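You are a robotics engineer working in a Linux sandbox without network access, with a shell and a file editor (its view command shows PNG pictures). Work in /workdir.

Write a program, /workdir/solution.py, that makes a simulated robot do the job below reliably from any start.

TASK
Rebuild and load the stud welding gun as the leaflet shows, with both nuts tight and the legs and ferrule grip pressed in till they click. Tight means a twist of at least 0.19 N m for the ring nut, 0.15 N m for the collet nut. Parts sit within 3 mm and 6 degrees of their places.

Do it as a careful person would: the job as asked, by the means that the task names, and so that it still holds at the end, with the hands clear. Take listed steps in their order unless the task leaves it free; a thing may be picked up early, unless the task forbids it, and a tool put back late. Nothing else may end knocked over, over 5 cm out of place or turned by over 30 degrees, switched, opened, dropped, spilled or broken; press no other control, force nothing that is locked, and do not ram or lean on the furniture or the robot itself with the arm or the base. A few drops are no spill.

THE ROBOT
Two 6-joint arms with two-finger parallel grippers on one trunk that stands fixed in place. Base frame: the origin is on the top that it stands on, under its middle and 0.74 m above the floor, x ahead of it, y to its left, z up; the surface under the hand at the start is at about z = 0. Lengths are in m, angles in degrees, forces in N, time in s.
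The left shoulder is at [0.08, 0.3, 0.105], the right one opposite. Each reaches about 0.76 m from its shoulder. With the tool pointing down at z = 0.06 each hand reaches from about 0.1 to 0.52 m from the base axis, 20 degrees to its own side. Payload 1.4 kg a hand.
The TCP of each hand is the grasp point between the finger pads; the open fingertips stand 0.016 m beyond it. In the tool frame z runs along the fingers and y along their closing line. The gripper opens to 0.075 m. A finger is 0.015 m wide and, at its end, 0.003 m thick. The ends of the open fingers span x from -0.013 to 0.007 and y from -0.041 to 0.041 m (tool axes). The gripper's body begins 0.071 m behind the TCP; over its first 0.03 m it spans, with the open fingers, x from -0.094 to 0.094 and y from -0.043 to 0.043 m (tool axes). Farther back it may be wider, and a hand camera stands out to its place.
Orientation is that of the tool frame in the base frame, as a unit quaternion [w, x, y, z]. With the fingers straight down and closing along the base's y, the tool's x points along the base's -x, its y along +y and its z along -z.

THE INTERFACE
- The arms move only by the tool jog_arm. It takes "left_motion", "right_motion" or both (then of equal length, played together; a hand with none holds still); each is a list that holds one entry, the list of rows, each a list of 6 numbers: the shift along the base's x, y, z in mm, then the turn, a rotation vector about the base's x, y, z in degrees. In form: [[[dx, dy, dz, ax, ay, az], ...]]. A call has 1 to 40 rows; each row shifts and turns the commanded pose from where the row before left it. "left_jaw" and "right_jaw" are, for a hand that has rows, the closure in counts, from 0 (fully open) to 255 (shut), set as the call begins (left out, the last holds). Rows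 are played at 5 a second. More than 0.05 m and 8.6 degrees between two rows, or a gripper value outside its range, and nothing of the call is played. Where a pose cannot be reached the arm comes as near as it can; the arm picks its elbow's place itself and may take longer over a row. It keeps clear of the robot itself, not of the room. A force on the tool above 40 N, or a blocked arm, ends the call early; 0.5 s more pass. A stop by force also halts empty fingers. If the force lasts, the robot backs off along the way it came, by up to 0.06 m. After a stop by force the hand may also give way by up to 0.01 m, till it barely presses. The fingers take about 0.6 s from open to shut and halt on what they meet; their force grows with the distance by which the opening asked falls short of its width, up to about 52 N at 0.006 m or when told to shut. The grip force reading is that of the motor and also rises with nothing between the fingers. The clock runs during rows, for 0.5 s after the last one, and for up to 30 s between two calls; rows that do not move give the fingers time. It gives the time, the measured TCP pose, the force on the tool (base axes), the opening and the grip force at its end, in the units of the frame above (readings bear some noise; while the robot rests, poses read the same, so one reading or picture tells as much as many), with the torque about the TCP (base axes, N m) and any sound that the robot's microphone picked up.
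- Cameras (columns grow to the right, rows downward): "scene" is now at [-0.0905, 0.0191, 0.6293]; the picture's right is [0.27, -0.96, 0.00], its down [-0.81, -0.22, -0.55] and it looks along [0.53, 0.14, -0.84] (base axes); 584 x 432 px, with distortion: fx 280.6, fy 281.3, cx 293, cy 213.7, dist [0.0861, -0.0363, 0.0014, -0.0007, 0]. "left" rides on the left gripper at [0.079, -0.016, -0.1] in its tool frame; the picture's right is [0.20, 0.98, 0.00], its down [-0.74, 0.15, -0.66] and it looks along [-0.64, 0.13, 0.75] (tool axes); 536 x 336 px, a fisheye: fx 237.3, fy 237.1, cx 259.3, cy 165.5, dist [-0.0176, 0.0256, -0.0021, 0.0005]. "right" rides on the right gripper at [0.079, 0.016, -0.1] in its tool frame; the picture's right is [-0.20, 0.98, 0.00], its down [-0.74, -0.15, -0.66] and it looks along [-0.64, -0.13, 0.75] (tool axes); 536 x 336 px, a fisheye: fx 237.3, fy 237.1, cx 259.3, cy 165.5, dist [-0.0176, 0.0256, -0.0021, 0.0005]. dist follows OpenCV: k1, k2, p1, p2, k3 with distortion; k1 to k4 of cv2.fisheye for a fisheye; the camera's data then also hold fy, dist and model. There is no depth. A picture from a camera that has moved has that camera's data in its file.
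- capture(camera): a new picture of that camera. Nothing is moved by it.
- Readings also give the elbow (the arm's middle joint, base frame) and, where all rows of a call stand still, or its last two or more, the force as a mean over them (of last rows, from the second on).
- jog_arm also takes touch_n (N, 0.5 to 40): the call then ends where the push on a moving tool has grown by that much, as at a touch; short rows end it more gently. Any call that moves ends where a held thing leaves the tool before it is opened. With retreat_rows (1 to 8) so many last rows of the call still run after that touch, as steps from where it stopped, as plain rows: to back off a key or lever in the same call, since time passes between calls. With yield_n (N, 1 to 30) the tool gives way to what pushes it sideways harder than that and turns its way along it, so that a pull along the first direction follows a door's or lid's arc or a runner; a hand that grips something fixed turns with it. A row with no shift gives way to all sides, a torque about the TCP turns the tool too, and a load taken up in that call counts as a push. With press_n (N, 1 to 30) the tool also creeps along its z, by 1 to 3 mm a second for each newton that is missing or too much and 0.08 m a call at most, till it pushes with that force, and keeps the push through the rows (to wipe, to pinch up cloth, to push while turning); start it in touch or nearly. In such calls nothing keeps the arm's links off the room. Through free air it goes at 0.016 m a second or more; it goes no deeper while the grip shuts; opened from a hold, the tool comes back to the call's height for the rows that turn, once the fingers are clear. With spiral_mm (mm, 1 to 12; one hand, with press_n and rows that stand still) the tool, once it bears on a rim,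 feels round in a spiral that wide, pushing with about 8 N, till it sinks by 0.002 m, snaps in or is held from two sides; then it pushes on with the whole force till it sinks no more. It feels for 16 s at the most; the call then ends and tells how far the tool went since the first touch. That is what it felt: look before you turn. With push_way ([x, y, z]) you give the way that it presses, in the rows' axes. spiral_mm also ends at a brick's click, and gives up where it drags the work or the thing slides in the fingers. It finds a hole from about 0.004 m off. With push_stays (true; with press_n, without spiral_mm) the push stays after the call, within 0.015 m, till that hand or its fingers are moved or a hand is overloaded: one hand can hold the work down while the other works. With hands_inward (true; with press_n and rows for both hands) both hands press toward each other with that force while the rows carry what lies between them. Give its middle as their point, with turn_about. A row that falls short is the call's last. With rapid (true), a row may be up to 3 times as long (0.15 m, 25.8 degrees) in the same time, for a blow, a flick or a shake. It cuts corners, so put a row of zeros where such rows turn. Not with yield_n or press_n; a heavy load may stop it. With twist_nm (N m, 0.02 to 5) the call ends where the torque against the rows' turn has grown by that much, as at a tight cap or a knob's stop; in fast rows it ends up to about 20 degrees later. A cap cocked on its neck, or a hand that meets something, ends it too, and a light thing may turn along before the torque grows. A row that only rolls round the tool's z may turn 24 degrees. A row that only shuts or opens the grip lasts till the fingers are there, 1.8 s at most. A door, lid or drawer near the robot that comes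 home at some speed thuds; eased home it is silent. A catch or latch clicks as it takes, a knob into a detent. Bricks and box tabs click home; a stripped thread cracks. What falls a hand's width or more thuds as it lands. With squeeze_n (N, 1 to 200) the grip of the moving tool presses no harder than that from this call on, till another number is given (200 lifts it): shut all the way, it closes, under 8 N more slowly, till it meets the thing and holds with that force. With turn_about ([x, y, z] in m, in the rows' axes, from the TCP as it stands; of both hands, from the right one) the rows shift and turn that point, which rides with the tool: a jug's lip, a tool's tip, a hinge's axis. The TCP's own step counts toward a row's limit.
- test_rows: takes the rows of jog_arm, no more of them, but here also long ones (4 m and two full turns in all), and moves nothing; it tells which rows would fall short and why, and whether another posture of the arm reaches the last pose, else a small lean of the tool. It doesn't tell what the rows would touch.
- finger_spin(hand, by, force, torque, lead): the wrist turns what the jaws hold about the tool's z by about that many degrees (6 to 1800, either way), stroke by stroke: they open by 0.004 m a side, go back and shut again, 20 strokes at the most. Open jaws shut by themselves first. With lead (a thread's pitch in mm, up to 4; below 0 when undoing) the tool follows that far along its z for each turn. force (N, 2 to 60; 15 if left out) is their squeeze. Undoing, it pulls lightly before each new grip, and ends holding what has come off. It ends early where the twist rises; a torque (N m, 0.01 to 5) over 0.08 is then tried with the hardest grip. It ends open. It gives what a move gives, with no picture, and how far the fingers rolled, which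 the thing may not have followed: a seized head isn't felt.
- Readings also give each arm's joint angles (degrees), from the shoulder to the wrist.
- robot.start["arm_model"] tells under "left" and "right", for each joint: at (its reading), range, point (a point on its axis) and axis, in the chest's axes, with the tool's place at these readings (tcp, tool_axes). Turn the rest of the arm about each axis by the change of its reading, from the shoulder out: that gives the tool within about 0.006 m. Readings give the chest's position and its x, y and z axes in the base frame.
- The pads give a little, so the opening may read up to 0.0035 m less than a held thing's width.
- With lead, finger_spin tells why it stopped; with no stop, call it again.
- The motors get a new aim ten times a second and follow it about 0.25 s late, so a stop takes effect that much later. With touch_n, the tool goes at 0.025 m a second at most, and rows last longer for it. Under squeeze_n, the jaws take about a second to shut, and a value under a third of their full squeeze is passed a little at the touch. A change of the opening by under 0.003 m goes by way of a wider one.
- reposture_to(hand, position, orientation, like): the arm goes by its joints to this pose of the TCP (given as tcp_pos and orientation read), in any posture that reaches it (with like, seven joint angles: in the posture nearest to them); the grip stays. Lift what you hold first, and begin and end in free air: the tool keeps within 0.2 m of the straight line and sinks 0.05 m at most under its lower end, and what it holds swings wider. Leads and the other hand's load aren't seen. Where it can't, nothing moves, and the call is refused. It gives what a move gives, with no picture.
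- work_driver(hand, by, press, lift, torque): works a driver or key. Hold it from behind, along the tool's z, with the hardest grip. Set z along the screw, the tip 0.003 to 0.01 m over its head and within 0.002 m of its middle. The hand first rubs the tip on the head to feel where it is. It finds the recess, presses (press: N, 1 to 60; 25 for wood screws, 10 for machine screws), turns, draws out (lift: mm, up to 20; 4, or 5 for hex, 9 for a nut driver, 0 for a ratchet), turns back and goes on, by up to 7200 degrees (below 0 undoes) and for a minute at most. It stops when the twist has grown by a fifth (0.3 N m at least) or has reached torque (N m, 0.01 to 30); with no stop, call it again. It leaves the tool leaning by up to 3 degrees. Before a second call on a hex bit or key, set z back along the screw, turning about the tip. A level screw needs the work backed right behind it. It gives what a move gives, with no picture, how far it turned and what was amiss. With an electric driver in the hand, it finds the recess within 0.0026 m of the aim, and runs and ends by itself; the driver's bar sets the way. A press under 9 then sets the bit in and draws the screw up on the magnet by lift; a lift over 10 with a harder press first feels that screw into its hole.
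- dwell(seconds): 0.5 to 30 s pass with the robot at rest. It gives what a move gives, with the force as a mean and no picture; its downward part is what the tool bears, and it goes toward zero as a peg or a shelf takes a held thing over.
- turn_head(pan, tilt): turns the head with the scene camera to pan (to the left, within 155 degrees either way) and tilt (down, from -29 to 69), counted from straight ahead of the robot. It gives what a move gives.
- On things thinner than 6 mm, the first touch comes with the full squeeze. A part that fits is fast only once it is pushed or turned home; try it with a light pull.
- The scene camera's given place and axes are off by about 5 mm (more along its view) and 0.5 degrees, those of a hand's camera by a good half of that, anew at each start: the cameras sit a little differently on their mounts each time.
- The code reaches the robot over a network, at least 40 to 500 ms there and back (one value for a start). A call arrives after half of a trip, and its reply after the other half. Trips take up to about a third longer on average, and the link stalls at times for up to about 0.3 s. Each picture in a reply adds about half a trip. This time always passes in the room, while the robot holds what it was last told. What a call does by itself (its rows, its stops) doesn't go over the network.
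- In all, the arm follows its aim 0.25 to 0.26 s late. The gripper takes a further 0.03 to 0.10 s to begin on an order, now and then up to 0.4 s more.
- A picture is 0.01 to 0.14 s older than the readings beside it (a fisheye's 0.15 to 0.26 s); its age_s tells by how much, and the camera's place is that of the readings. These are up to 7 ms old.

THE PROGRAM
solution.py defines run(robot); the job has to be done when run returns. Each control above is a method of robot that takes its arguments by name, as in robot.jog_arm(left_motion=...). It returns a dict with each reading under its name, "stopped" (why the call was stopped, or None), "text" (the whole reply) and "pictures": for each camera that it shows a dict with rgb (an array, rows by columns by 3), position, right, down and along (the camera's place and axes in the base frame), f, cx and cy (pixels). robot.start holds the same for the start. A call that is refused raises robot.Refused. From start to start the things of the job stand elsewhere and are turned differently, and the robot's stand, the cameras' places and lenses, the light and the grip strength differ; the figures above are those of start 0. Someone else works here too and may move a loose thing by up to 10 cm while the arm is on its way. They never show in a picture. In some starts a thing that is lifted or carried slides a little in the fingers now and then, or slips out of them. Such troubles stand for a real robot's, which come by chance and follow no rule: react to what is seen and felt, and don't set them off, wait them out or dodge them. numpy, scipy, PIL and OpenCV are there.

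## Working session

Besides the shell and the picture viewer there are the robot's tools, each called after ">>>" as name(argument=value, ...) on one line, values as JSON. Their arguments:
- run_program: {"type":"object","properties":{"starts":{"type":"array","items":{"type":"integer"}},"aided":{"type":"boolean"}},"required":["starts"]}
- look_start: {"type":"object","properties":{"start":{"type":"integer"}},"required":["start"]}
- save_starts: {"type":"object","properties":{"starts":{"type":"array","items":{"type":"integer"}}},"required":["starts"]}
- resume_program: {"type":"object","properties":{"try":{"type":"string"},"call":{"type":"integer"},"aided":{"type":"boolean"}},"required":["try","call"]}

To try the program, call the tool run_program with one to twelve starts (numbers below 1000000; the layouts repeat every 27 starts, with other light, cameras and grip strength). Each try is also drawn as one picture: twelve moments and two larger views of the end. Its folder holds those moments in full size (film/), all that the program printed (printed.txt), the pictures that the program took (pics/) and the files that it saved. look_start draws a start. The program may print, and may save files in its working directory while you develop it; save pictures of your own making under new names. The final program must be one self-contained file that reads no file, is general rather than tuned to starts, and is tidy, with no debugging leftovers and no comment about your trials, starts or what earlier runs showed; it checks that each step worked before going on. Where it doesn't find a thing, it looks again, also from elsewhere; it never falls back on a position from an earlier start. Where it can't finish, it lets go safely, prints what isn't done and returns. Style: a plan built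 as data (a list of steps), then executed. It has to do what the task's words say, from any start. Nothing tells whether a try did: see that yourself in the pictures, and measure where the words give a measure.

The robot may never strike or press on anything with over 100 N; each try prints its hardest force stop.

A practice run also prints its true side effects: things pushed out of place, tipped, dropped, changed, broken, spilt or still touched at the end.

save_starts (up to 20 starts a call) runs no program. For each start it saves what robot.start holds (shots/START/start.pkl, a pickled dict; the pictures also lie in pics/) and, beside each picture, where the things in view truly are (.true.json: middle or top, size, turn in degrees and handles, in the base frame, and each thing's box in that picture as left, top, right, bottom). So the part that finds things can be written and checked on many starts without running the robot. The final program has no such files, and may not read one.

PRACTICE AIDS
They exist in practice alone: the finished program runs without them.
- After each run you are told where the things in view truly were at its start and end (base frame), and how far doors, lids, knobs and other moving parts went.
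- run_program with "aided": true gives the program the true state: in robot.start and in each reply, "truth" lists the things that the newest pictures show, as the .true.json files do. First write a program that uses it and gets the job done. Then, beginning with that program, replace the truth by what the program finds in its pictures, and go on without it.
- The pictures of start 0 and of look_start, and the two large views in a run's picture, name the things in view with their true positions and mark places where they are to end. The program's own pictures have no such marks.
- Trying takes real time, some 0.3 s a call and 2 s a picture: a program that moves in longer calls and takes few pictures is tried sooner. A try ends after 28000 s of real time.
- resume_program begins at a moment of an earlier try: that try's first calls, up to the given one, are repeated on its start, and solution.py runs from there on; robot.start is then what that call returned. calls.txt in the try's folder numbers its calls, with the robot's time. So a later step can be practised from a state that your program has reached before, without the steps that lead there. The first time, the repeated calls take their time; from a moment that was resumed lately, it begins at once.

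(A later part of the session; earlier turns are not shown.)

```bash
cd /workdir && cat src/geo.py src/kinematics.py src/belief.py
```

```text
import cv2
import numpy as np
from scipy.spatial import ConvexHull
from scipy.spatial.transform import Rotation

# ---------------------------------------------------------------- poses (mm, degrees)

RAD = np.pi / 180
UP = np.array([0.0, 0.0, 1.0])


def norm(v):
    return float(np.linalg.norm(v))


def unit(v):
    v = np.asarray(v, float)
    return v / (np.linalg.norm(v, axis=-1, keepdims=True) + 1e-12)


def wrap(angle, period=360.0):
    return (angle + period / 2) % period - period / 2


def bearing(v):
    return float(np.arctan2(v[1], v[0]) / RAD)


def rot(vector):
    return cv2.Rodrigues(np.asarray(vector, float) * RAD)[0]


def rotvec(R):
    return Rotation.from_matrix(R[:3, :3]).as_rotvec() / RAD


def rot_x(a):
    return rot([a, 0, 0])


def rot_y(a):
    return rot([0, a, 0])


def rot_z(a):
    return rot([0, 0, a])


def pose(p=(0, 0, 0), R=None):
    T = np.eye(4)
    T[:3, 3] = p
    if R is not None:
        T[:3, :3] = R
    return T


def inv(T):
    return pose(-T[:3, :3].T @ T[:3, 3], T[:3, :3].T)


def apply(T, points):
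    return np.asarray(points, float) @ T[:3, :3].T + T[:3, 3]


def twist(d):
    """The pose for a shift d[:3] and a rotation vector d[3:]."""
    return pose(d[:3], rot(d[3:]))


def untwist(T):
    return np.concatenate([T[:3, 3], rotvec(T)])


def shifted(T, v):
    return pose(T[:3, 3] + v, T[:3, :3])


def turned(T, vector, about):
    R = rot(vector)
    return pose(about + R @ (T[:3, 3] - about), R @ T[:3, :3])


def lean(T):
    """The angle between a pose's z and the vertical."""
    return float(np.arccos(np.clip(T[2, 2], -1, 1)) / RAD)


# ---------------------------------------------------------------- shapes

SKIN = 0.35


class Lathe:
    """A solid of revolution about a vertical axis; the profile runs anticlockwise in (r, z)."""

    def __init__(self, profile, at=(0, 0), rims=None, sides=None):
        self.profile = np.array(profile, float)
        self.at = np.array([*at, 0.0])
        count = len(profile)
        self.rims = [i for i in (range(count) if rims is None else rims) if profile[i][0] > 0]
        self.sides = list(range(count) if sides is None else sides)
        self.radius = self.profile[:, 0].max()
        self.low, self.high = self.profile[:, 1].min(), self.profile[:, 1].max()
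        self.corners = self.at + [(x, y, z) for x in (-self.radius, self.radius)
                                  for y in (-self.radius, self.radius) for z in (self.low, self.high)]
        self.table = None

    def curves(self, eye):
        found = [("ring", self.at + [0, 0, z], r) for r, z in self.profile[self.rims]]
        d = eye - self.at
        far, way = np.hypot(d[0], d[1]) + 1e-6, np.arctan2(d[1], d[0])
        for i in self.sides:
            (r0, z0), (r1, z1) = self.profile[i], self.profile[(i + 1) % len(self.profile)]
            if z1 > z0 and r0 > 0:
                cos = np.clip((r0 + (d[2] - z0) * (r1 - r0) / (z1 - z0)) / far, -1, 1)
                for a in way + np.arccos(cos) * np.array([1, -1]):
                    e = np.array([np.cos(a), np.sin(a), 0])
                    found.append(("line" if abs(cos) < 1 else "none",
                                  self.at + r0 * e + z0 * UP, self.at + r1 * e + z1 * UP))
        return found

    def distance(self, points):
        out = np.hypot(points[:, 0] - self.at[0], points[:, 1] - self.at[1]) - self.radius
        off = np.maximum(self.low - points[:, 2], points[:, 2] - self.high)
        return np.hypot(out.clip(0), off.clip(0)) + np.minimum(np.maximum(out, off), 0)

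    def hides(self, points, eye):
        if self.table is None:
            outline = self.profile - [0, self.low]
            outline[outline[:, 0] <= 0, 0] = -2
            table = np.zeros((int((self.high - self.low) * 8) + 17, int(self.radius * 8) + 26), np.uint8)
            cv2.fillPoly(table, [np.round(outline * 8 + [16, 8]).astype(np.int32)], 1)
            self.table = cv2.distanceTransform(table, cv2.DIST_L2, 3) > SKIN * 8 + 0.5
        p, d = points - self.at, unit(eye - points)
        a = d[:, 0] ** 2 + d[:, 1] ** 2 + 1e-9
        b = (p[:, :2] * d[:, :2]).sum(1)
        root = np.sqrt(np.maximum(b * b - a * ((p[:, :2] ** 2).sum(1) - self.radius ** 2), 0))
        ends = (np.array([self.low, self.high]) - p[:, 2:]) / (d[:, 2:] + 1e-9)
        near = np.maximum(np.maximum((-b - root) / a, ends.min(1)), 0)
        far = np.minimum(np.minimum((-b + root) / a, ends.max(1)), np.linalg.norm(eye - points, axis=1))
        hidden = np.zeros(len(points), bool)
        i = np.flatnonzero(far > near)
        t = near[i, None] + (far - near)[i, None] * np.linspace(0, 1, 28)
        q = p[i, None] + d[i, None] * t[..., None]
        row = np.round((q[..., 2] - self.low) * 8 + 8).astype(int)
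        hidden[i] = self.table[row, np.round(np.hypot(q[..., 0], q[..., 1]) * 8 + 16).astype(int)].any(1)
        return hidden


class Hull:
    """A convex solid; edges are the corner pairs that show in pictures (by default all creases)."""

    def __init__(self, corners, edges=None):
        self.corners = np.array(corners, float)
        hull = ConvexHull(self.corners)
        self.planes = np.unique(hull.equations.round(5), axis=0)
        if edges is None:
            edges = sorted({tuple(sorted(set(hull.simplices[i]) & set(hull.simplices[j])))
                            for i, near in enumerate(hull.neighbors) for j in near
                            if hull.equations[i, :3] @ hull.equations[j, :3] < 0.95})
        self.edges = edges

    def curves(self, eye):
        return [("line", self.corners[i], self.corners[j]) for i, j in self.edges]

    def distance(self, points):
        return (points @ self.planes[:, :3].T + self.planes[:, 3]).max(1)

    def hides(self, points, eye):
        height = points @ self.planes[:, :3].T + self.planes[:, 3] + SKIN
        rise = (eye - points) @ self.planes[:, :3].T + 1e-9
        t = -height / rise
        return np.where(rise < 0, t, 0).max(1).clip(0) < np.where(rise > 0, t, 1).min(1).clip(None, 1)


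class Mark:
    """Edges that lie on the surface of a solid."""

    def __init__(self, *curves):
        self.lines = [(kind, np.array(a, float), np.array(b, float)) for kind, a, b in curves]
        self.corners = np.zeros((0, 3))

    def curves(self, eye):
        return self.lines

    def distance(self, points):
        return np.full(len(points), np.inf)

    def hides(self, points, eye):
        return np.zeros(len(points), bool)


class Balls:
    """Balls (x, y, z, radius) that stand for something in the way."""

    def __init__(self, balls):
        self.balls = balls

    def hides(self, points, eye):
        rays, centres = unit(points - eye), self.balls[:, :3] - eye
        along = (rays @ centres.T).clip(0, np.linalg.norm(points - eye, axis=1)[:, None])
        return ((centres ** 2).sum(1) - 2 * along * (rays @ centres.T) + along ** 2 < self.balls[:, 3] ** 2).any(1)


def box(x, y, z, edges=None):
    return Hull([(a, b, c) for a in x for b in y for c in z], edges)


def tube(inner, outer, low, high, at=(0, 0), **shown):
    return Lathe([(inner, low), (outer, low), (outer, high), (inner, high)], at, **shown)


def edge_points(shape, eye, spacing, counts=None):
    """Points on the edges of a shape (a list of solids) seen from eye, their tangents and curves."""
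    curves = [c for solid in shape for c in solid.curves(eye)]
    if counts is None:
        counts = [0 if kind == "none" else
                  int(max(6, 2 * np.pi * b / spacing) if kind == "ring" else norm(b - a) / spacing)
                  for kind, a, b in curves]
    points, tangents = [], []
    for (kind, a, b), n in zip(curves, counts):
        t = (np.arange(n) + 0.5) / max(n, 1)
        if kind == "ring":
            c, s = np.cos(2 * np.pi * t), np.sin(2 * np.pi * t)
            points.append(a + b * np.stack([c, s, 0 * t], 1))
            tangents.append(np.stack([-s, c, 0 * t], 1))
        else:
            points.append(a + (b - a) * t[:, None])
            tangents.append(np.tile(unit(b - a), (n, 1)))
    return np.concatenate(points), np.concatenate(tangents), np.repeat(np.arange(len(counts)), counts)


def hidden(points, bodies):
    """Which points (camera frame) lie behind one of the bodies, given as (shape, pose in camera)."""
    mask = np.zeros(len(points), bool)
    for shape, T in bodies:
        back = inv(T)
        local = apply(back, points)
        for solid in shape:
            left = np.flatnonzero(~mask)
            mask[left] = solid.hides(local[left], back[:3, 3])
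    return mask


# ---------------------------------------------------------------- pictures

class Picture:
    def __init__(self, data):
        u, _, v = np.linalg.svd(np.array([data["right"], data["down"], data["along"]], float).T)
        self.given = pose(np.array(data["position"]) * 1000, u @ v)
        self.rgb = np.ascontiguousarray(data["rgb"])
        self.f = np.array([data["f"], data.get("fy", data["f"])], float)
        self.c = np.array([data["cx"], data["cy"]], float)
        self.k = np.array([*data.get("dist", ()), 0, 0, 0, 0, 0], float)
        self.fisheye = data.get("model") == "fisheye"
        self.size = np.array(self.rgb.shape[1::-1])
        root = np.sqrt(self.rgb.astype(np.float32) + 12) * 20
        mix = np.array([[0.3, 0.5, 0.2], [1.1, -1.1, 0], [0.5, 0.5, -1.0]], np.float32)
        self.tones = cv2.GaussianBlur(root @ mix.T, (0, 0), 0.55)
        self.fields = {}

    def field(self, blur):
        """The direction of the edges at each pixel (as a doubled angle), smeared by blur pixels."""
        if blur not in self.fields:
            gx = cv2.Sobel(self.tones, cv2.CV_32F, 1, 0) / 8
            gy = cv2.Sobel(self.tones, cv2.CV_32F, 0, 1) / 8
            xx, xy, yy = (gx * gx).sum(2), (gx * gy).sum(2), (gy * gy).sum(2)
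            power = xx + yy
            around = cv2.GaussianBlur(power, (0, 0), 1.5)
            field = np.dstack([xx - yy, 2 * xy]) / (0.3 * power + 1.4 * around + 12)[..., None]
            self.fields[blur] = cv2.GaussianBlur(field, (0, 0), blur) * np.hypot(1, blur) if blur else field
        return self.fields[blur]

    def project(self, points):
        X, k = np.asarray(points, float), self.k
        if self.fisheye:
            r = np.hypot(X[..., 0], X[..., 1]) + 1e-9
            t = np.arctan2(r, X[..., 2]).clip(0, 1.6)
            s = t * t
            m = X[..., :2] * (t * (1 + s * (k[0] + s * (k[1] + s * (k[2] + s * k[3])))) / r)[..., None]
        else:
            x, y = (np.moveaxis(X[..., :2], -1, 0) / np.maximum(X[..., 2], 1e-3)).clip(-1.6, 1.6)
            s = x * x + y * y
            g = 1 + s * (k[0] + s * (k[1] + s * k[4]))
            m = np.stack([x * g + 2 * k[2] * x * y + k[3] * (s + 2 * x * x),
                          y * g + k[2] * (s + 2 * y * y) + 2 * k[3] * x * y], -1)
        return m * self.f + self.c

    def ray(self, pixels):
        aim = (np.asarray(pixels, float) - self.c) / self.f
        m = aim.copy()
        for _ in range(12):
            r = np.linalg.norm(m, axis=-1, keepdims=True) + 1e-9
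            d = np.concatenate([m * np.sin(r) / r, np.cos(r)] if self.fisheye else [m, np.ones_like(r)], -1)
            m = m + aim - (self.project(d) - self.c) / self.f
        return unit(d)

    def shows(self, pixels, border=4):
        inside = ((pixels >= border) & (pixels <= self.size - 1 - border)).all(-1)
        if self.fisheye:
            inside &= np.linalg.norm(pixels - self.c, axis=-1) < 258 - border
        return inside

    def sample(self, pixels, image=None):
        image = self.tones if image is None else image
        grid = np.asarray(pixels, np.float32).reshape(len(pixels), -1, 2)
        values = cv2.remap(image, grid, None, cv2.INTER_LINEAR, borderMode=cv2.BORDER_REPLICATE)
        return values.reshape(pixels.shape[:-1] + image.shape[2:])

    def edges_across(self, pixels, normals, reach):
        """Offsets along each normal and the strength of the edge peaks found there (0 where none)."""
        steps = np.arange(-reach - 1.5, reach + 1.6, 0.5)
        along = normals[:, ::-1] * [1, -1]
        line = pixels[:, None] + normals[:, None] * steps[:, None]
        tones = sum(self.sample(line + along[:, None] * s) for s in (-1.0, 0.0, 1.0)) / 3
        slope = np.linalg.norm(tones[:, 2:] - tones[:, :-2], axis=2)
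        a, b, c = slope[:, :-2], slope[:, 1:-1], slope[:, 2:]
        offsets = steps[2:-2] + 0.25 * ((c - a) / np.maximum(2 * b - a - c, 1e-6)).clip(-1, 1)
        return offsets, np.where((b > a) & (b >= c), b, 0)


EDGE_BIAS = 0.3


class Outline:
    """The edge points of one shape that a picture shows, given its pose T in the camera."""

    def __init__(self, picture, shape, T, bodies=(), spacing=2.0):
        self.picture = picture
        eye = inv(T)[:3, 3]
        points, tangents, curve = edge_points(shape, eye, spacing * norm(eye) / picture.f[0])
        self.points, self.tangents = points, tangents
        X = apply(T, points)
        keep = (X[:, 2] > 10) & picture.shows(picture.project(X))
        keep &= np.abs((unit(X) * (tangents @ T[:3, :3].T)).sum(1)) < 0.95
        keep[keep] = ~hidden(X[keep], [(shape, T), *bodies])
        self.kept, self.all_curves = keep, curve
        self.points, self.tangents, self.curve = points[keep], tangents[keep], curve[keep]

    def __len__(self):
        return len(self.points)

    def project(self, T):
        pixels = self.picture.project(apply(T, self.points))
        along = unit(self.picture.project(apply(T, self.points + 0.05 * self.tangents)) - pixels)
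        return pixels, along[:, ::-1] * [1, -1]

    def jacobian(self, T, pixels, normals):
        """How far each point moves across its edge for a twist of the shape in its own frame."""
        X = apply(T, self.points)
        g = np.stack([((self.picture.project(X + 0.01 * T[:3, i]) - pixels) * normals).sum(1) * 100
                      for i in range(3)], 1)
        return np.hstack([g, np.cross(self.points, g) * RAD])

    def match(self, pixels, normals, spread):
        """For each point the offset to its likeliest edge, and how much that is to be trusted."""
        offsets, strength = self.picture.edges_across(pixels, normals, float(np.ceil(2.5 * spread)))
        clear = strength ** 2 / (strength ** 2 + 6.0 ** 2)
        likely = clear * strength ** 0.3 * np.exp(-0.5 * (offsets / spread) ** 2)
        rows, best = np.arange(len(pixels)), likely.argmax(1)
        found = offsets[rows, best]
        trust = clear[rows, best] * np.exp(-0.5 * (found / spread) ** 2)
        return found, trust * likely[rows, best] / (likely.sum(1) + 1e-9)

    def equations(self, T, blur):
        """Six equations of unit noise for the twist that lays the outline on the edges, and the mean trust."""
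        pixels, normals = self.project(T)
        offsets, trust = self.match(pixels, normals, blur)
        rows = np.column_stack([self.jacobian(T, pixels, normals), offsets])
        weight = trust / (0.75 * blur) ** 2
        member = (self.curve == np.unique(self.curve)[:, None]) * weight
        shared = member @ rows
        normal = rows.T @ (rows * weight[:, None]) - shared.T @ (shared / (member.sum(1) + EDGE_BIAS ** -2)[:, None])
        power, axes = np.linalg.eigh(normal[:6, :6])
        root = np.sqrt(power.clip(1e-9))
        return (axes * root).T, axes.T @ normal[:6, 6] / root, float(trust.mean())

    def score(self, T, twists, blur, most=160):
        """How well the picture's edges agree with the outline after each of the twists."""
        pick = slice(None, None, max(1, len(self) // most))
        pixels, normals = (v[pick] for v in self.project(T))
        moved = pixels[:, None] + np.einsum("nij,kj->nki", self.flow(T)[pick], twists, optimize=True)
        field = self.picture.sample(moved, self.picture.field(blur))
        doubled = np.stack([normals[:, 0] ** 2 - normals[:, 1] ** 2, 2 * normals.prod(1)], 1)
        return np.einsum("nki,ni->k", field, doubled.astype(np.float32), optimize=True) / len(pixels)

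    def flow(self, T):
        X = apply(T, self.points)
        g = np.stack([self.picture.project(X + 0.01 * T[:3, i]) - self.picture.project(X)
                      for i in range(3)], 2) * 100
        return np.concatenate([g, np.cross(self.points[:, None], g) * RAD], 2)

    def search(self, T, covariance):
        """The twist within the covariance that best lays the outline on the picture, and its score."""
        flow = self.flow(T)
        values, vectors = np.linalg.eigh(covariance)
        root = vectors * np.sqrt(values.clip(0))
        power, axes = np.linalg.eigh(root.T @ np.einsum("nij,nik->jk", flow, flow) @ root / len(self))
        sigma = np.sqrt(power.clip(1e-12))
        basis, sigma = (root @ axes)[:, sigma > 0.5], sigma[sigma > 0.5]
        rng = np.random.default_rng(0)
        count = int(min(12000, 40 * np.prod(1 + sigma * 1.2)))
        z = rng.normal(size=(count, len(sigma))) * 1.25
        z[0] = 0
        cost = min(0.02, 1.0 / len(self))
        for blur, keep, step in ((2.0, 60, 1.6), (1.2, 40, 1.0), (1.2, 20, 0.7), (0, 8, 0.4), (0, 1, 0)):
            score = self.score(T, z @ basis.T, blur)
            order = np.argsort(cost * (z * z).sum(1) - score)[:keep]
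            z, best = z[order], score[order[0]]
            if step:
                z = np.concatenate([z, (z[:, None] + rng.normal(size=(keep, 30, len(sigma)))
                                        * np.minimum(step / sigma, 0.7)).reshape(keep * 30, len(sigma))])
        return basis @ z[0], float(best)
from geo import *

# ---------------------------------------------------------------- the arms' geometry

SIDES = ("left", "right")
SHOULDER = {"left": np.array([60.0, 300, 105]), "right": np.array([60.0, -300, 105])}
LIMITS = {"left": np.array([[-173.0, -88, -88, -178, -88, -118], [148, 118, 85, -2, 88, 118]]),
          "right": np.array([[-148.0, -88, -88, -178, -88, -118], [173, 118, 85, -2, 88, 118]])}
LINKS = ((0, 0, 0), (20, 0, 0), (0, 0, 264), (245, 0, 60), (0, 0, -74), (0, 0, 0))
AXES = (2, 1, 1, 1, 0, 2)
DOWN = np.diag([-1.0, 1, -1])
TOOL = pose((-44, 0, -166.3), DOWN)


def pointing(yaw, pitch):
    """The tool's orientation with its fingers tipped from straight down by pitch toward yaw."""
    return rot_z(yaw) @ rot_y(-pitch) @ DOWN


def link_poses(side, q):
    """The poses of the six links and of the tool, for joint angles of shape (..., 6)."""
    q = np.asarray(q, float) * RAD
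    T, poses = pose(SHOULDER[side]), []
    for j, (link, axis) in enumerate(zip(LINKS, AXES)):
        a, b = (axis + 1) % 3, (axis + 2) % 3
        joint = np.tile(pose(link), q.shape[:-1] + (1, 1))
        joint[..., a, a] = joint[..., b, b] = np.cos(q[..., j])
        joint[..., b, a], joint[..., a, b] = np.sin(q[..., j]), -np.sin(q[..., j])
        T = T @ joint
        poses.append(T)
    return np.stack(poses + [T @ TOOL], -3)


def forward(side, q):
    return link_poses(side, q)[..., 6, :, :]


def joint_rates(side, q, point=None):
    """Shift of a point (by default the TCP) and turn of the tool per degree of each joint."""
    poses = link_poses(side, q)
    axes = poses[np.arange(6), :3, AXES]
    point = poses[6, :3, 3] if point is None else point
    return np.hstack([np.cross(axes, point - poses[:6, :3, 3]) * RAD, axes]).T


def inverse(side, T):
    """Joint angles for tool poses of shape (..., 4, 4); NaN where the arm is too short."""
    wrist = T @ inv(TOOL)
    x, y, z = np.moveaxis(wrist[..., :3, 3] - SHOULDER[side], -1, 0)
    turn = np.arctan2(y, x)
    cos, sin = np.cos(turn)[..., None], np.sin(turn)[..., None]
    ahead = cos * wrist[..., 0, :3] + sin * wrist[..., 1, :3]
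    across = cos * wrist[..., 1, :3] - sin * wrist[..., 0, :3]
    slope = np.arctan2(ahead[..., 2], wrist[..., 2, 2])
    r = np.hypot(x, y) - LINKS[1][0] - LINKS[4][2] * np.sin(slope)
    z = z - LINKS[4][2] * np.cos(slope)
    upper, fore, far = LINKS[2][2], norm(LINKS[3]), np.hypot(r, z)
    bend = (upper ** 2 + far ** 2 - fore ** 2) / (2 * upper * far)
    lift = np.arctan2(r, z) - np.arccos(np.where(np.abs(bend) <= 1, bend, np.nan))
    elbow = np.arctan2(r - upper * np.sin(lift), z - upper * np.cos(lift)) - np.arctan2(LINKS[3][0], LINKS[3][2])
    return np.stack([turn, lift, elbow - lift, slope - elbow, -np.arcsin(across[..., 2].clip(-1, 1)),
                     np.arctan2(across[..., 0], across[..., 1])], -1) / RAD


def joint_room(side, q):
    """How far the joint nearest to its end is from it."""
    return np.nan_to_num(np.minimum(q - LIMITS[side][0], LIMITS[side][1] - q).min(-1), nan=-99)


def between(a, b, step):
    """Evenly spaced values after a up to b, no component moving by more than step."""
    count = max(1, int(np.ceil(np.abs((np.asarray(b, float) - a) / step).max() - 1e-6)))
    return [a + (np.asarray(b, float) - a) * (i + 1) / count for i in range(count)]


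def straight(A, B, mm, degrees):
    """Poses after A up to B along a straight line."""
    shift, turn = B[:3, 3] - A[:3, 3], rotvec(B[:3, :3] @ A[:3, :3].T)
    return [pose(A[:3, 3] + t * shift, rot(t * turn) @ A[:3, :3])
            for t in between(0.0, 1.0, 1 / max(norm(shift) / mm, norm(turn) / degrees, 1))]
from kinematics import *

# ---------------------------------------------------------------- what is where: one Kalman filter


def adjoint(T):
    """Turns a twist in the frame T into the same twist in T's parent."""
    R, p = T[:3, :3], T[:3, 3]
    return np.block([[R, np.cross(p, R.T).T * RAD], [np.zeros((3, 3)), R]])


def spread(sigma, about=None):
    """The covariance of a twist with these deviations along the axes of the frame about."""
    covariance = np.diag(np.square(sigma, dtype=float))
    return covariance if about is None else adjoint(about) @ covariance @ adjoint(about).T


class Belief:
    """The joint uncertainty of all frames: hands, cameras, fixtures and parts."""

    def __init__(self):
        self.frames = []
        self.covariance = np.zeros((0, 0))

    def add(self, sigma):
        start = len(self.covariance)
        self.covariance = np.pad(self.covariance, (0, len(sigma)))
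        self.covariance[start:, start:] = spread(sigma)
        return slice(start, start + len(sigma))

    def relative(self, a, b):
        """The pose of frame b in frame a (None is the table), and its derivative by the state."""
        if a is None:
            return b.pose, b.jacobian()
        T = inv(a.pose) @ b.pose
        return T, b.jacobian() - adjoint(inv(T)) @ a.jacobian()

    def doubt(self, a, b):
        J = self.relative(a, b)[1]
        return J @ self.covariance @ J.T

    def fuse(self, a, b, weights, values):
        """Takes in that weights @ (the error twist of b in a) was measured as values, at unit noise."""
        H = weights @ self.relative(a, b)[1]
        cross = self.covariance @ H.T
        gain = cross @ np.linalg.inv(H @ cross + np.eye(len(H)))
        self.covariance = self.covariance - gain @ cross.T
        self.covariance = (self.covariance + self.covariance.T) / 2
        for frame in self.frames:
            frame.correct(gain @ values)

    def rewrite(self, slot, rows, noise):
        """Replaces the errors in slot by rows @ (the state's error) plus noise."""
        F = np.eye(len(self.covariance))
        F[slot] = rows
        self.covariance = F @ self.covariance @ F.T
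        self.covariance[slot, slot] += noise


class Frame:
    """An uncertain pose that rides on a parent frame, or stands on the table."""

    def __init__(self, belief, T, sigma, parent=None):
        self.belief, self.local, self.parent = belief, T, parent
        self.slot = belief.add(sigma)
        belief.frames.append(self)

    @property
    def pose(self):
        return self.local if self.parent is None else self.parent.pose @ self.local

    @property
    def position(self):
        return self.pose[:3, 3]

    def own_rows(self):
        return np.eye(len(self.belief.covariance))[self.slot]

    def jacobian(self):
        if self.parent is None:
            return self.own_rows()
        return self.own_rows() + adjoint(inv(self.local)) @ self.parent.jacobian()

    def correct(self, error):
        self.local = self.local @ twist(error[self.slot])

    def put(self, T, sigma, parent=None):
        """Forgets all that was known and starts from T in the parent."""
        self.local, self.parent = T, parent
        self.belief.rewrite(self.slot, 0, spread(sigma))

    def ride(self, parent):
        """Stays where it is, but from now on moves with this parent."""
        self.local, rows = self.belief.relative(parent, self)
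        self.parent = parent
        self.belief.rewrite(self.slot, rows, 0)

    def loosen(self, sigma, about=None):
        self.belief.covariance[self.slot, self.slot] += spread(sigma, about)

    def tie(self, other, T, sigma, about=None):
        """Takes in that this frame lies at T in the other, within sigma along the axes of about."""
        weights = np.diag(1 / np.array(sigma, float)) @ adjoint(np.eye(4) if about is None else inv(about))
        error = untwist(inv(self.belief.relative(other, self)[0]) @ T)
        self.belief.fuse(other, self, weights, weights @ error)


class Wrist(Frame):
    """Where a hand truly is: the read joints plus their offsets, a shift, and a drifting rest."""

    DRIFT = np.array([0.8, 0.8, 0.8, 0.25, 0.25, 0.25])

    def __init__(self, belief, side):
        super().__init__(belief, np.eye(4), self.DRIFT)
        self.side, self.joints, self.offsets = side, None, np.zeros(9)
        self.offset_slot = belief.add([1.0, 0.8, 0.8, 2.6, 2.2, 2.6, 11, 9, 4])

    def true(self, q):
        return pose(self.offsets[6:]) @ forward(self.side, q + self.offsets[:6]) @ self.local

    def joints_for(self, T):
        """What the joints have to read for the hand to be truly at T."""
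        return inverse(self.side, pose(-self.offsets[6:]) @ T @ inv(self.local)) - self.offsets[:6]

    @property
    def pose(self):
        return self.true(self.joints)

    def jacobian(self):
        J, back = self.own_rows(), self.pose[:3, :3].T
        rates = np.hstack([joint_rates(self.side, self.joints + self.offsets[:6]), np.eye(6, 3)])
        J[:, self.offset_slot] = np.kron(np.eye(2), back) @ rates
        return J

    def correct(self, error):
        super().correct(error)
        self.offsets = self.offsets + error[self.offset_slot]

    def move(self, joints):
        if self.joints is not None and norm(joints - self.joints) > 0.15:
            kept = np.exp(-0.01 - norm(joints - self.joints) / 120)
            self.local = twist(kept * untwist(self.local))
            self.belief.rewrite(self.slot, kept * self.own_rows(), spread(self.DRIFT) * (1 - kept ** 2))
        self.joints = joints
```

```bash
cd /workdir && cat src/things.py src/arm.py
```

```text
from dataclasses import dataclass

from belief import *

# ---------------------------------------------------------------- the things of the job

BLOCK_TOP, BOSS_TOP, LEG_SPAN = 113.7, 124.9, 46.0
BORE = [(11.1 * x, 11.1 * y, BOSS_TOP) for x, y in ((1, 1), (-1, 1), (-1, -1), (1, -1))]

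GUN = [box((-29, 29), (-60, 60), (89, BLOCK_TOP)),
       tube(0, 18.5, BLOCK_TOP, BOSS_TOP),
       Mark(*[("ring", (0, y, BLOCK_TOP), 5.2) for y in (-LEG_SPAN, LEG_SPAN)],
            *[("line", BORE[i], BORE[i - 1]) for i in range(4)]),
       box((-54.8, 54.8), (-75, 75), (0, 7.9)),
       tube(0, 39.3, 7.9, 28.1),
       tube(0, 30.75, 28.1, 89, rims=[1]),
       *[tube(0, 5.7, 7.9, 11.5, (x, y), rims=[2], sides=[]) for x in (-41, 41) for y in (-61, 61)],
       Hull([(x, y, z) for y in (-15, 15) for x, z in ((20, 46.5), (20, 75.8), (137, 26.6), (137, 57.2))],
            [(0, 2), (1, 3), (2, 3), (4, 6), (5, 7), (6, 7), (3, 7), (2, 6)]),
       box((30, 66), (-8, 8), (66, 84), []),
       Hull([(x, y, z) for y in (-13, 13) for x, z in ((137, 30), (137, 54), (180, 0), (218, 0), (218, 30))], [])]

RACK = [box((-18, 18), (-120, 70), (3.3, 18.6)),
        box((-18, 18), (-139, 89), (0, 3.3), [(1, 3), (5, 7), (1, 5), (3, 7)]),
        Mark(("ring", (0, 50, 18.6), 6))]

LEAFLET = [Hull([(x, y, z) for x in (-210.5, 210.5) for y, z in ((-95, 4), (55, 264.7), (-92, 0), (97, 0), (59, 262))],
                [(0, 5), (1, 6), (0, 1), (5, 6)])]

BACK_WALL = [box((0, 300), (-2000, 2000), (-800, 1500), [])]
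MAST = [tube(0, 62, 0, 12), tube(0, 45, 12, 50), tube(0, 25, 50, 700)]
ARM_FOOT = [box((-38, 38), (-102, 102), (0, 5))]

SPRING = [tube(7.2, 8.6, 0.9, 20.9, rims=[1, 2, 3])]
PISTON = [box((-9.6, 9.6), (-9.6, 9.6), (0.4, 12.8)),
          Lathe([(0, 12.8), (8.85, 12.8), (8.85, 41), (8.85, 57.6), (6.55, 57.6), (6.55, 42), (0, 42)],
                rims=[1, 2, 3, 4])]
RING_NUT = [tube(9.65, 23.55, 0.5, 15.5, rims=[1, 2, 3])]
BELLOWS = [Lathe([(9.6, 0.9), (12.3, 0.9), (15.3, 2.4), (15.3, 18.1), (12.3, 20), (9.6, 20)], rims=[0, 2, 3, 5])]
COLLET = [tube(4.0, 5.7, 0.7, 37)]
COLLET_NUT = [tube(6.3, 13.2, 0.5, 15.6, rims=[1, 2, 3])]
STUD = [tube(0, 3.6, 0.8, 48)]
LEG = [Lathe([(0, 1), (4.9, 1), (4.9, 103.6), (2.95, 103.6), (2.95, 116), (0, 116)], rims=[1, 2, 4])]
FOOT_PLATE = [tube(12.2, 19.9, 0.7, 10.1),
              *[tube(3.5, 8.9, 0.7, 8.2, (x, 0)) for x in (-LEG_SPAN, LEG_SPAN)],
              *[box(x, (-7.5, 7.5), (0.7, 8), [(0, 4), (1, 5), (2, 6), (3, 7)]) for x in ((-41, -17), (17, 41))]]
GRIP = [Lathe([(5.6, 0.6), (11.75, 0.6), (11.75, 11), (15.2, 11), (15.2, 19.3), (9, 19.3), (9, 10.8), (5.6, 10.8)],
              rims=[0, 1, 3, 4, 5, 7])]
FERRULE = [tube(4.4, 8.45, 0.6, 15.4)]


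def finger_shape(sign, width, carrier):
    def corners(*points):
        return [(x, sign * (y + width / 2), z) for x, y, z in points]

    middle = (7.5, 0, -12.6), (7.5, 6.5, -12.6), (-16.5, 0, 1.9), (-16.5, 6.5, 1.9)
    heel = (-42.8, 0, -38.1), (-42.8, 12.5, -38.1)
    solids = [Hull(corners((7.5, 0, 15.6), (7.5, 1.5, 15.6), (-4.5, 0, 15.6), (-4.5, 1.5, 15.6), *middle),
                   [(1, 5), (2, 6), (0, 2)]),
              Hull(corners(*middle, (11.7, 0, -51.6), (11.7, 20.9, -57.9), *heel), [(1, 5), (2, 6)]),
              Hull(corners((11.7, 3, -57.9), (11.7, 20.9, -57.9), (11.7, 4, -64), (11.7, 20.9, -64), *heel,
                           (-60, 0, -64.6), (-60, 20.9, -64.6), (-20, 3, -64.6), (-20, 20.9, -64.6)),
                   [(1, 3)] if carrier else [(1, 3), (2, 3), (3, 9)])]
    if carrier:
        solids.append(Hull(corners(*[(x, y, z) for x in (-25, 11.7) for y in (-32, 20.9) for z in (-68.6, -65.3)]),
                           [(5, 7), (6, 7), (2, 6)]))
    return solids


def hand_shape(side, width):
    sign = 1 if side == "left" else -1
    return [*finger_shape(sign, width, True), *finger_shape(-sign, width, False),
            box((-94, 8), (-43, 43), (-130, -69), [])]


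# Balls (x, y, z, radius) that enclose each link, in the link's frame.
LINK_BALLS = ([(0, 0, -75, 42), (0, 0, -35, 42), (20, 0, 0, 52)],
              [(0, 0, 60, 42), (0, 0, 110, 38), (0, 0, 160, 40), (0, 0, 210, 48), (0, 0, 264, 60)],
              [(15, 0, 55, 56), (75, 0, 60, 46), (130, 0, 60, 38), (185, 0, 60, 38), (245, 0, 60, 50)],
              [(10, 0, -35, 44), (40, 0, -72, 42)],
              [(0, 0, 0, 38)],
              [(0, 0, -38, 35)])


def hand_balls(side, width):
    """Balls that enclose the gripper's body, its camera and then its fingers, in the tool frame."""
    y = -16 if side == "left" else 16
    balls = [(x, side_y, -92, 29) for x in (-72, -44, -14) for side_y in (-21, 21)]
    balls += [(22, y, -125, 16), (50, y, -120, 14), (81, y, -106, 22)]
    for z, count in ((-57, 3), (-41, 3), (-27, 4), (-15, 4), (-5, 4), (3, 4), (9, 4), (14.2, 4)):
        half = 0.75 + 0.135 * (15.6 - z)
        for x in np.linspace(-4.5 - 0.72 * (15.6 - z) + half, 7.5 - 0.1 * min(z + 12, 0) - half, count):
            balls += [(x, sign * (width / 2 + half), z, half * 1.15 + 0.3) for sign in (-1, 1)]
    return np.array(balls)
from things import *

# ---------------------------------------------------------------- moving the arms


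class Trouble(Exception):
    """A step did not work out; it may be tried again."""


def read_pose(reply, side):
    w, x, y, z = reply[side + "_orientation"]
    return pose(np.array(reply[side + "_tcp_pos"]) * 1000, Rotation.from_quat([x, y, z, w]).as_matrix())


def read_joints(reply, side):
    """The joint angles, sharpened with the more finely read position of the TCP."""
    a, sign = reply[side + "_joint angles"], 1 if side == "right" else -1
    q = np.array([sign * a[0], a[1], a[3] - 90, a[4] - 90, sign * (90 - a[5]), -sign * a[6]])
    J = joint_rates(side, q)[:3]
    miss = read_pose(reply, side)[:3, 3] - forward(side, q)[:3, 3]
    return q + J.T @ np.linalg.solve(J @ J.T + 2 * np.eye(3), miss)


class Arm:
    """One arm with soft, sticky joints: its aim has to lead it by the joints' friction."""

    STIFFNESS = np.array([80.0, 80, 80, 10, 10, 10]) * 1000 * RAD ** 2
    FULL_WIDTH = 75.0

    def __init__(self, rig, side, wrist):
        self.rig, self.side, self.wrist = rig, side, wrist
        self.command = read_pose(rig.reply, side)
        self.friction = np.array([0.34, 0.58, 0.58, 0.38, 0.3, 0.4])
        self.bias = np.zeros(6)
        self.load = None
        self.read(rig.reply)

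    def read(self, reply):
        self.joints = read_joints(reply, self.side)
        self.width = reply[self.side + "_width"] * 1000
        self.wrist.move(self.joints)

    @property
    def pose(self):
        return self.wrist.pose

    @property
    def aim(self):
        return inverse(self.side, self.command)

    @property
    def strain(self):
        """How far each joint is pushed back from its aim."""
        return self.aim - self.joints - self.bias

    def give(self, force, torque=(0, 0, 0), point=None):
        """The lead of the joints that makes the hand exert this force (N) and torque (N m)."""
        point = None if point is None else point - self.wrist.offsets[6:]
        rates = joint_rates(self.side, self.joints + self.wrist.offsets[:6], point)
        return rates.T @ np.concatenate([force, np.multiply(torque, 1000 * RAD)]) / self.STIFFNESS

    def play(self, aims, width=None, rest=1, **options):
        """Sends the joint aims as rows; tells whether all were played."""
        goals = [self.command]
        for aim in aims:
            goals += straight(goals[-1], forward(self.side, aim.clip(*LIMITS[self.side] + [[0.7], [-0.7]])), 45, 8)
        goals = goals[1:] + goals[-1:] * rest
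        if width is not None:
            options[self.side + "_jaw"] = round(255 * float(np.clip(1 - width / self.FULL_WIDTH, 0, 1)))
        while goals:
            batch, goals = goals[:40], goals[40:]
            rows = [[*map(float, b[:3, 3] - a[:3, 3]), *map(float, rotvec(b[:3, :3] @ a[:3, :3].T))]
                    for a, b in zip([self.command] + batch, batch)]
            reply = self.rig.call("jog_arm", **{self.side + "_motion": [rows]}, **options)
            self.command = batch[-1]
            if reply["stopped"] or any("out of reach" in key for key in reply):
                self.command = read_pose(reply, self.side)
                return False
        return True

    def follow(self, path, push=0, free=True, **options):
        """Goes through joint angles, leading each joint the way that it is about to turn."""
        start, path = self.joints, np.array(path)
        steps = np.diff(np.vstack([start, path]), axis=0)
        ways = np.sign(steps) * np.minimum(np.abs(steps) * len(path) / 0.12, 1) ** 2
        done = self.play(path + ways * self.friction + self.bias + push, **options)
        if done and free:
            miss = (path[-1] - self.joints).clip(-0.6, 0.6) * (np.abs(ways[-1]) == 1)
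            self.bias += 0.4 * miss
            self.friction = (self.friction + 0.15 * miss * ways[-1]).clip(0.15, 1.2)
        return done

    def joints_along(self, poses):
        path = self.wrist.joints_for(np.array(poses))
        if joint_room(self.side, path).min() < 0:
            raise Trouble(f"the {self.side} arm cannot reach that far")
        return path

    def glide(self, goal, mm=10.0, degrees=4.0, **options):
        """Goes straight to a true pose of the tool, so far per row."""
        return self.follow(self.joints_along(straight(self.pose, goal, mm, degrees)), **options)

    def settle(self, goal, tolerance=0.5, point=(0, 0, 0), tries=4):
        """Brings a point of the tool to where the goal has it; the wrist makes the finest steps."""
        for _ in range(tries):
            miss = apply(goal, point) - apply(self.pose, point)
            askew = norm(rotvec(inv(self.pose) @ goal))
            if norm(miss * [1, 1, 0.5]) < tolerance and askew < 0.6 + tolerance:
                return True
            step = self.joints_along([goal])[0] - self.joints
            level = joint_rates(self.side, self.joints, apply(forward(self.side, self.joints), point))[:2]
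            still = np.abs(step) < [0.25, 0.15, 0.15, 0, 0, 0.4]
            wrist = level[:, 3:5]
            step[3:5] += wrist.T @ np.linalg.solve(wrist @ wrist.T + 0.5 * np.eye(2), level @ (step * still))
            self.follow(between(self.joints, self.joints + step * ~still, 1.5))
        return False

    def relax(self, **options):
        """Takes all strain off the joints, where they are."""
        return self.play([self.joints + self.bias], **options)

    def open_to(self, width):
        self.play([], width=width, rest=2, squeeze_n=200)

    def grip(self, force):
        self.play([], width=0, rest=3, squeeze_n=force)


class Rig:
    """The robot: passes calls on, and keeps the arms' readings and what was heard."""

    def __init__(self, robot, belief):
        self.robot, self.reply, self.heard = robot, robot.start, []
        self.arms = {side: Arm(self, side, Wrist(belief, side)) for side in SIDES}

    def call(self, control, **arguments):
        try:
            self.reply = getattr(self.robot, control)(**arguments)
        except self.robot.Refused as refusal:
            raise Trouble(f"{control} was refused: {refusal}") from refusal
        for arm in self.arms.values():
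            arm.read(self.reply)
        self.heard += [str(value) for key, value in self.reply.items() if "heard" in key]
        return self.reply

    def picture(self, camera):
        return Picture(self.robot.capture(camera=camera)["pictures"][camera])
```

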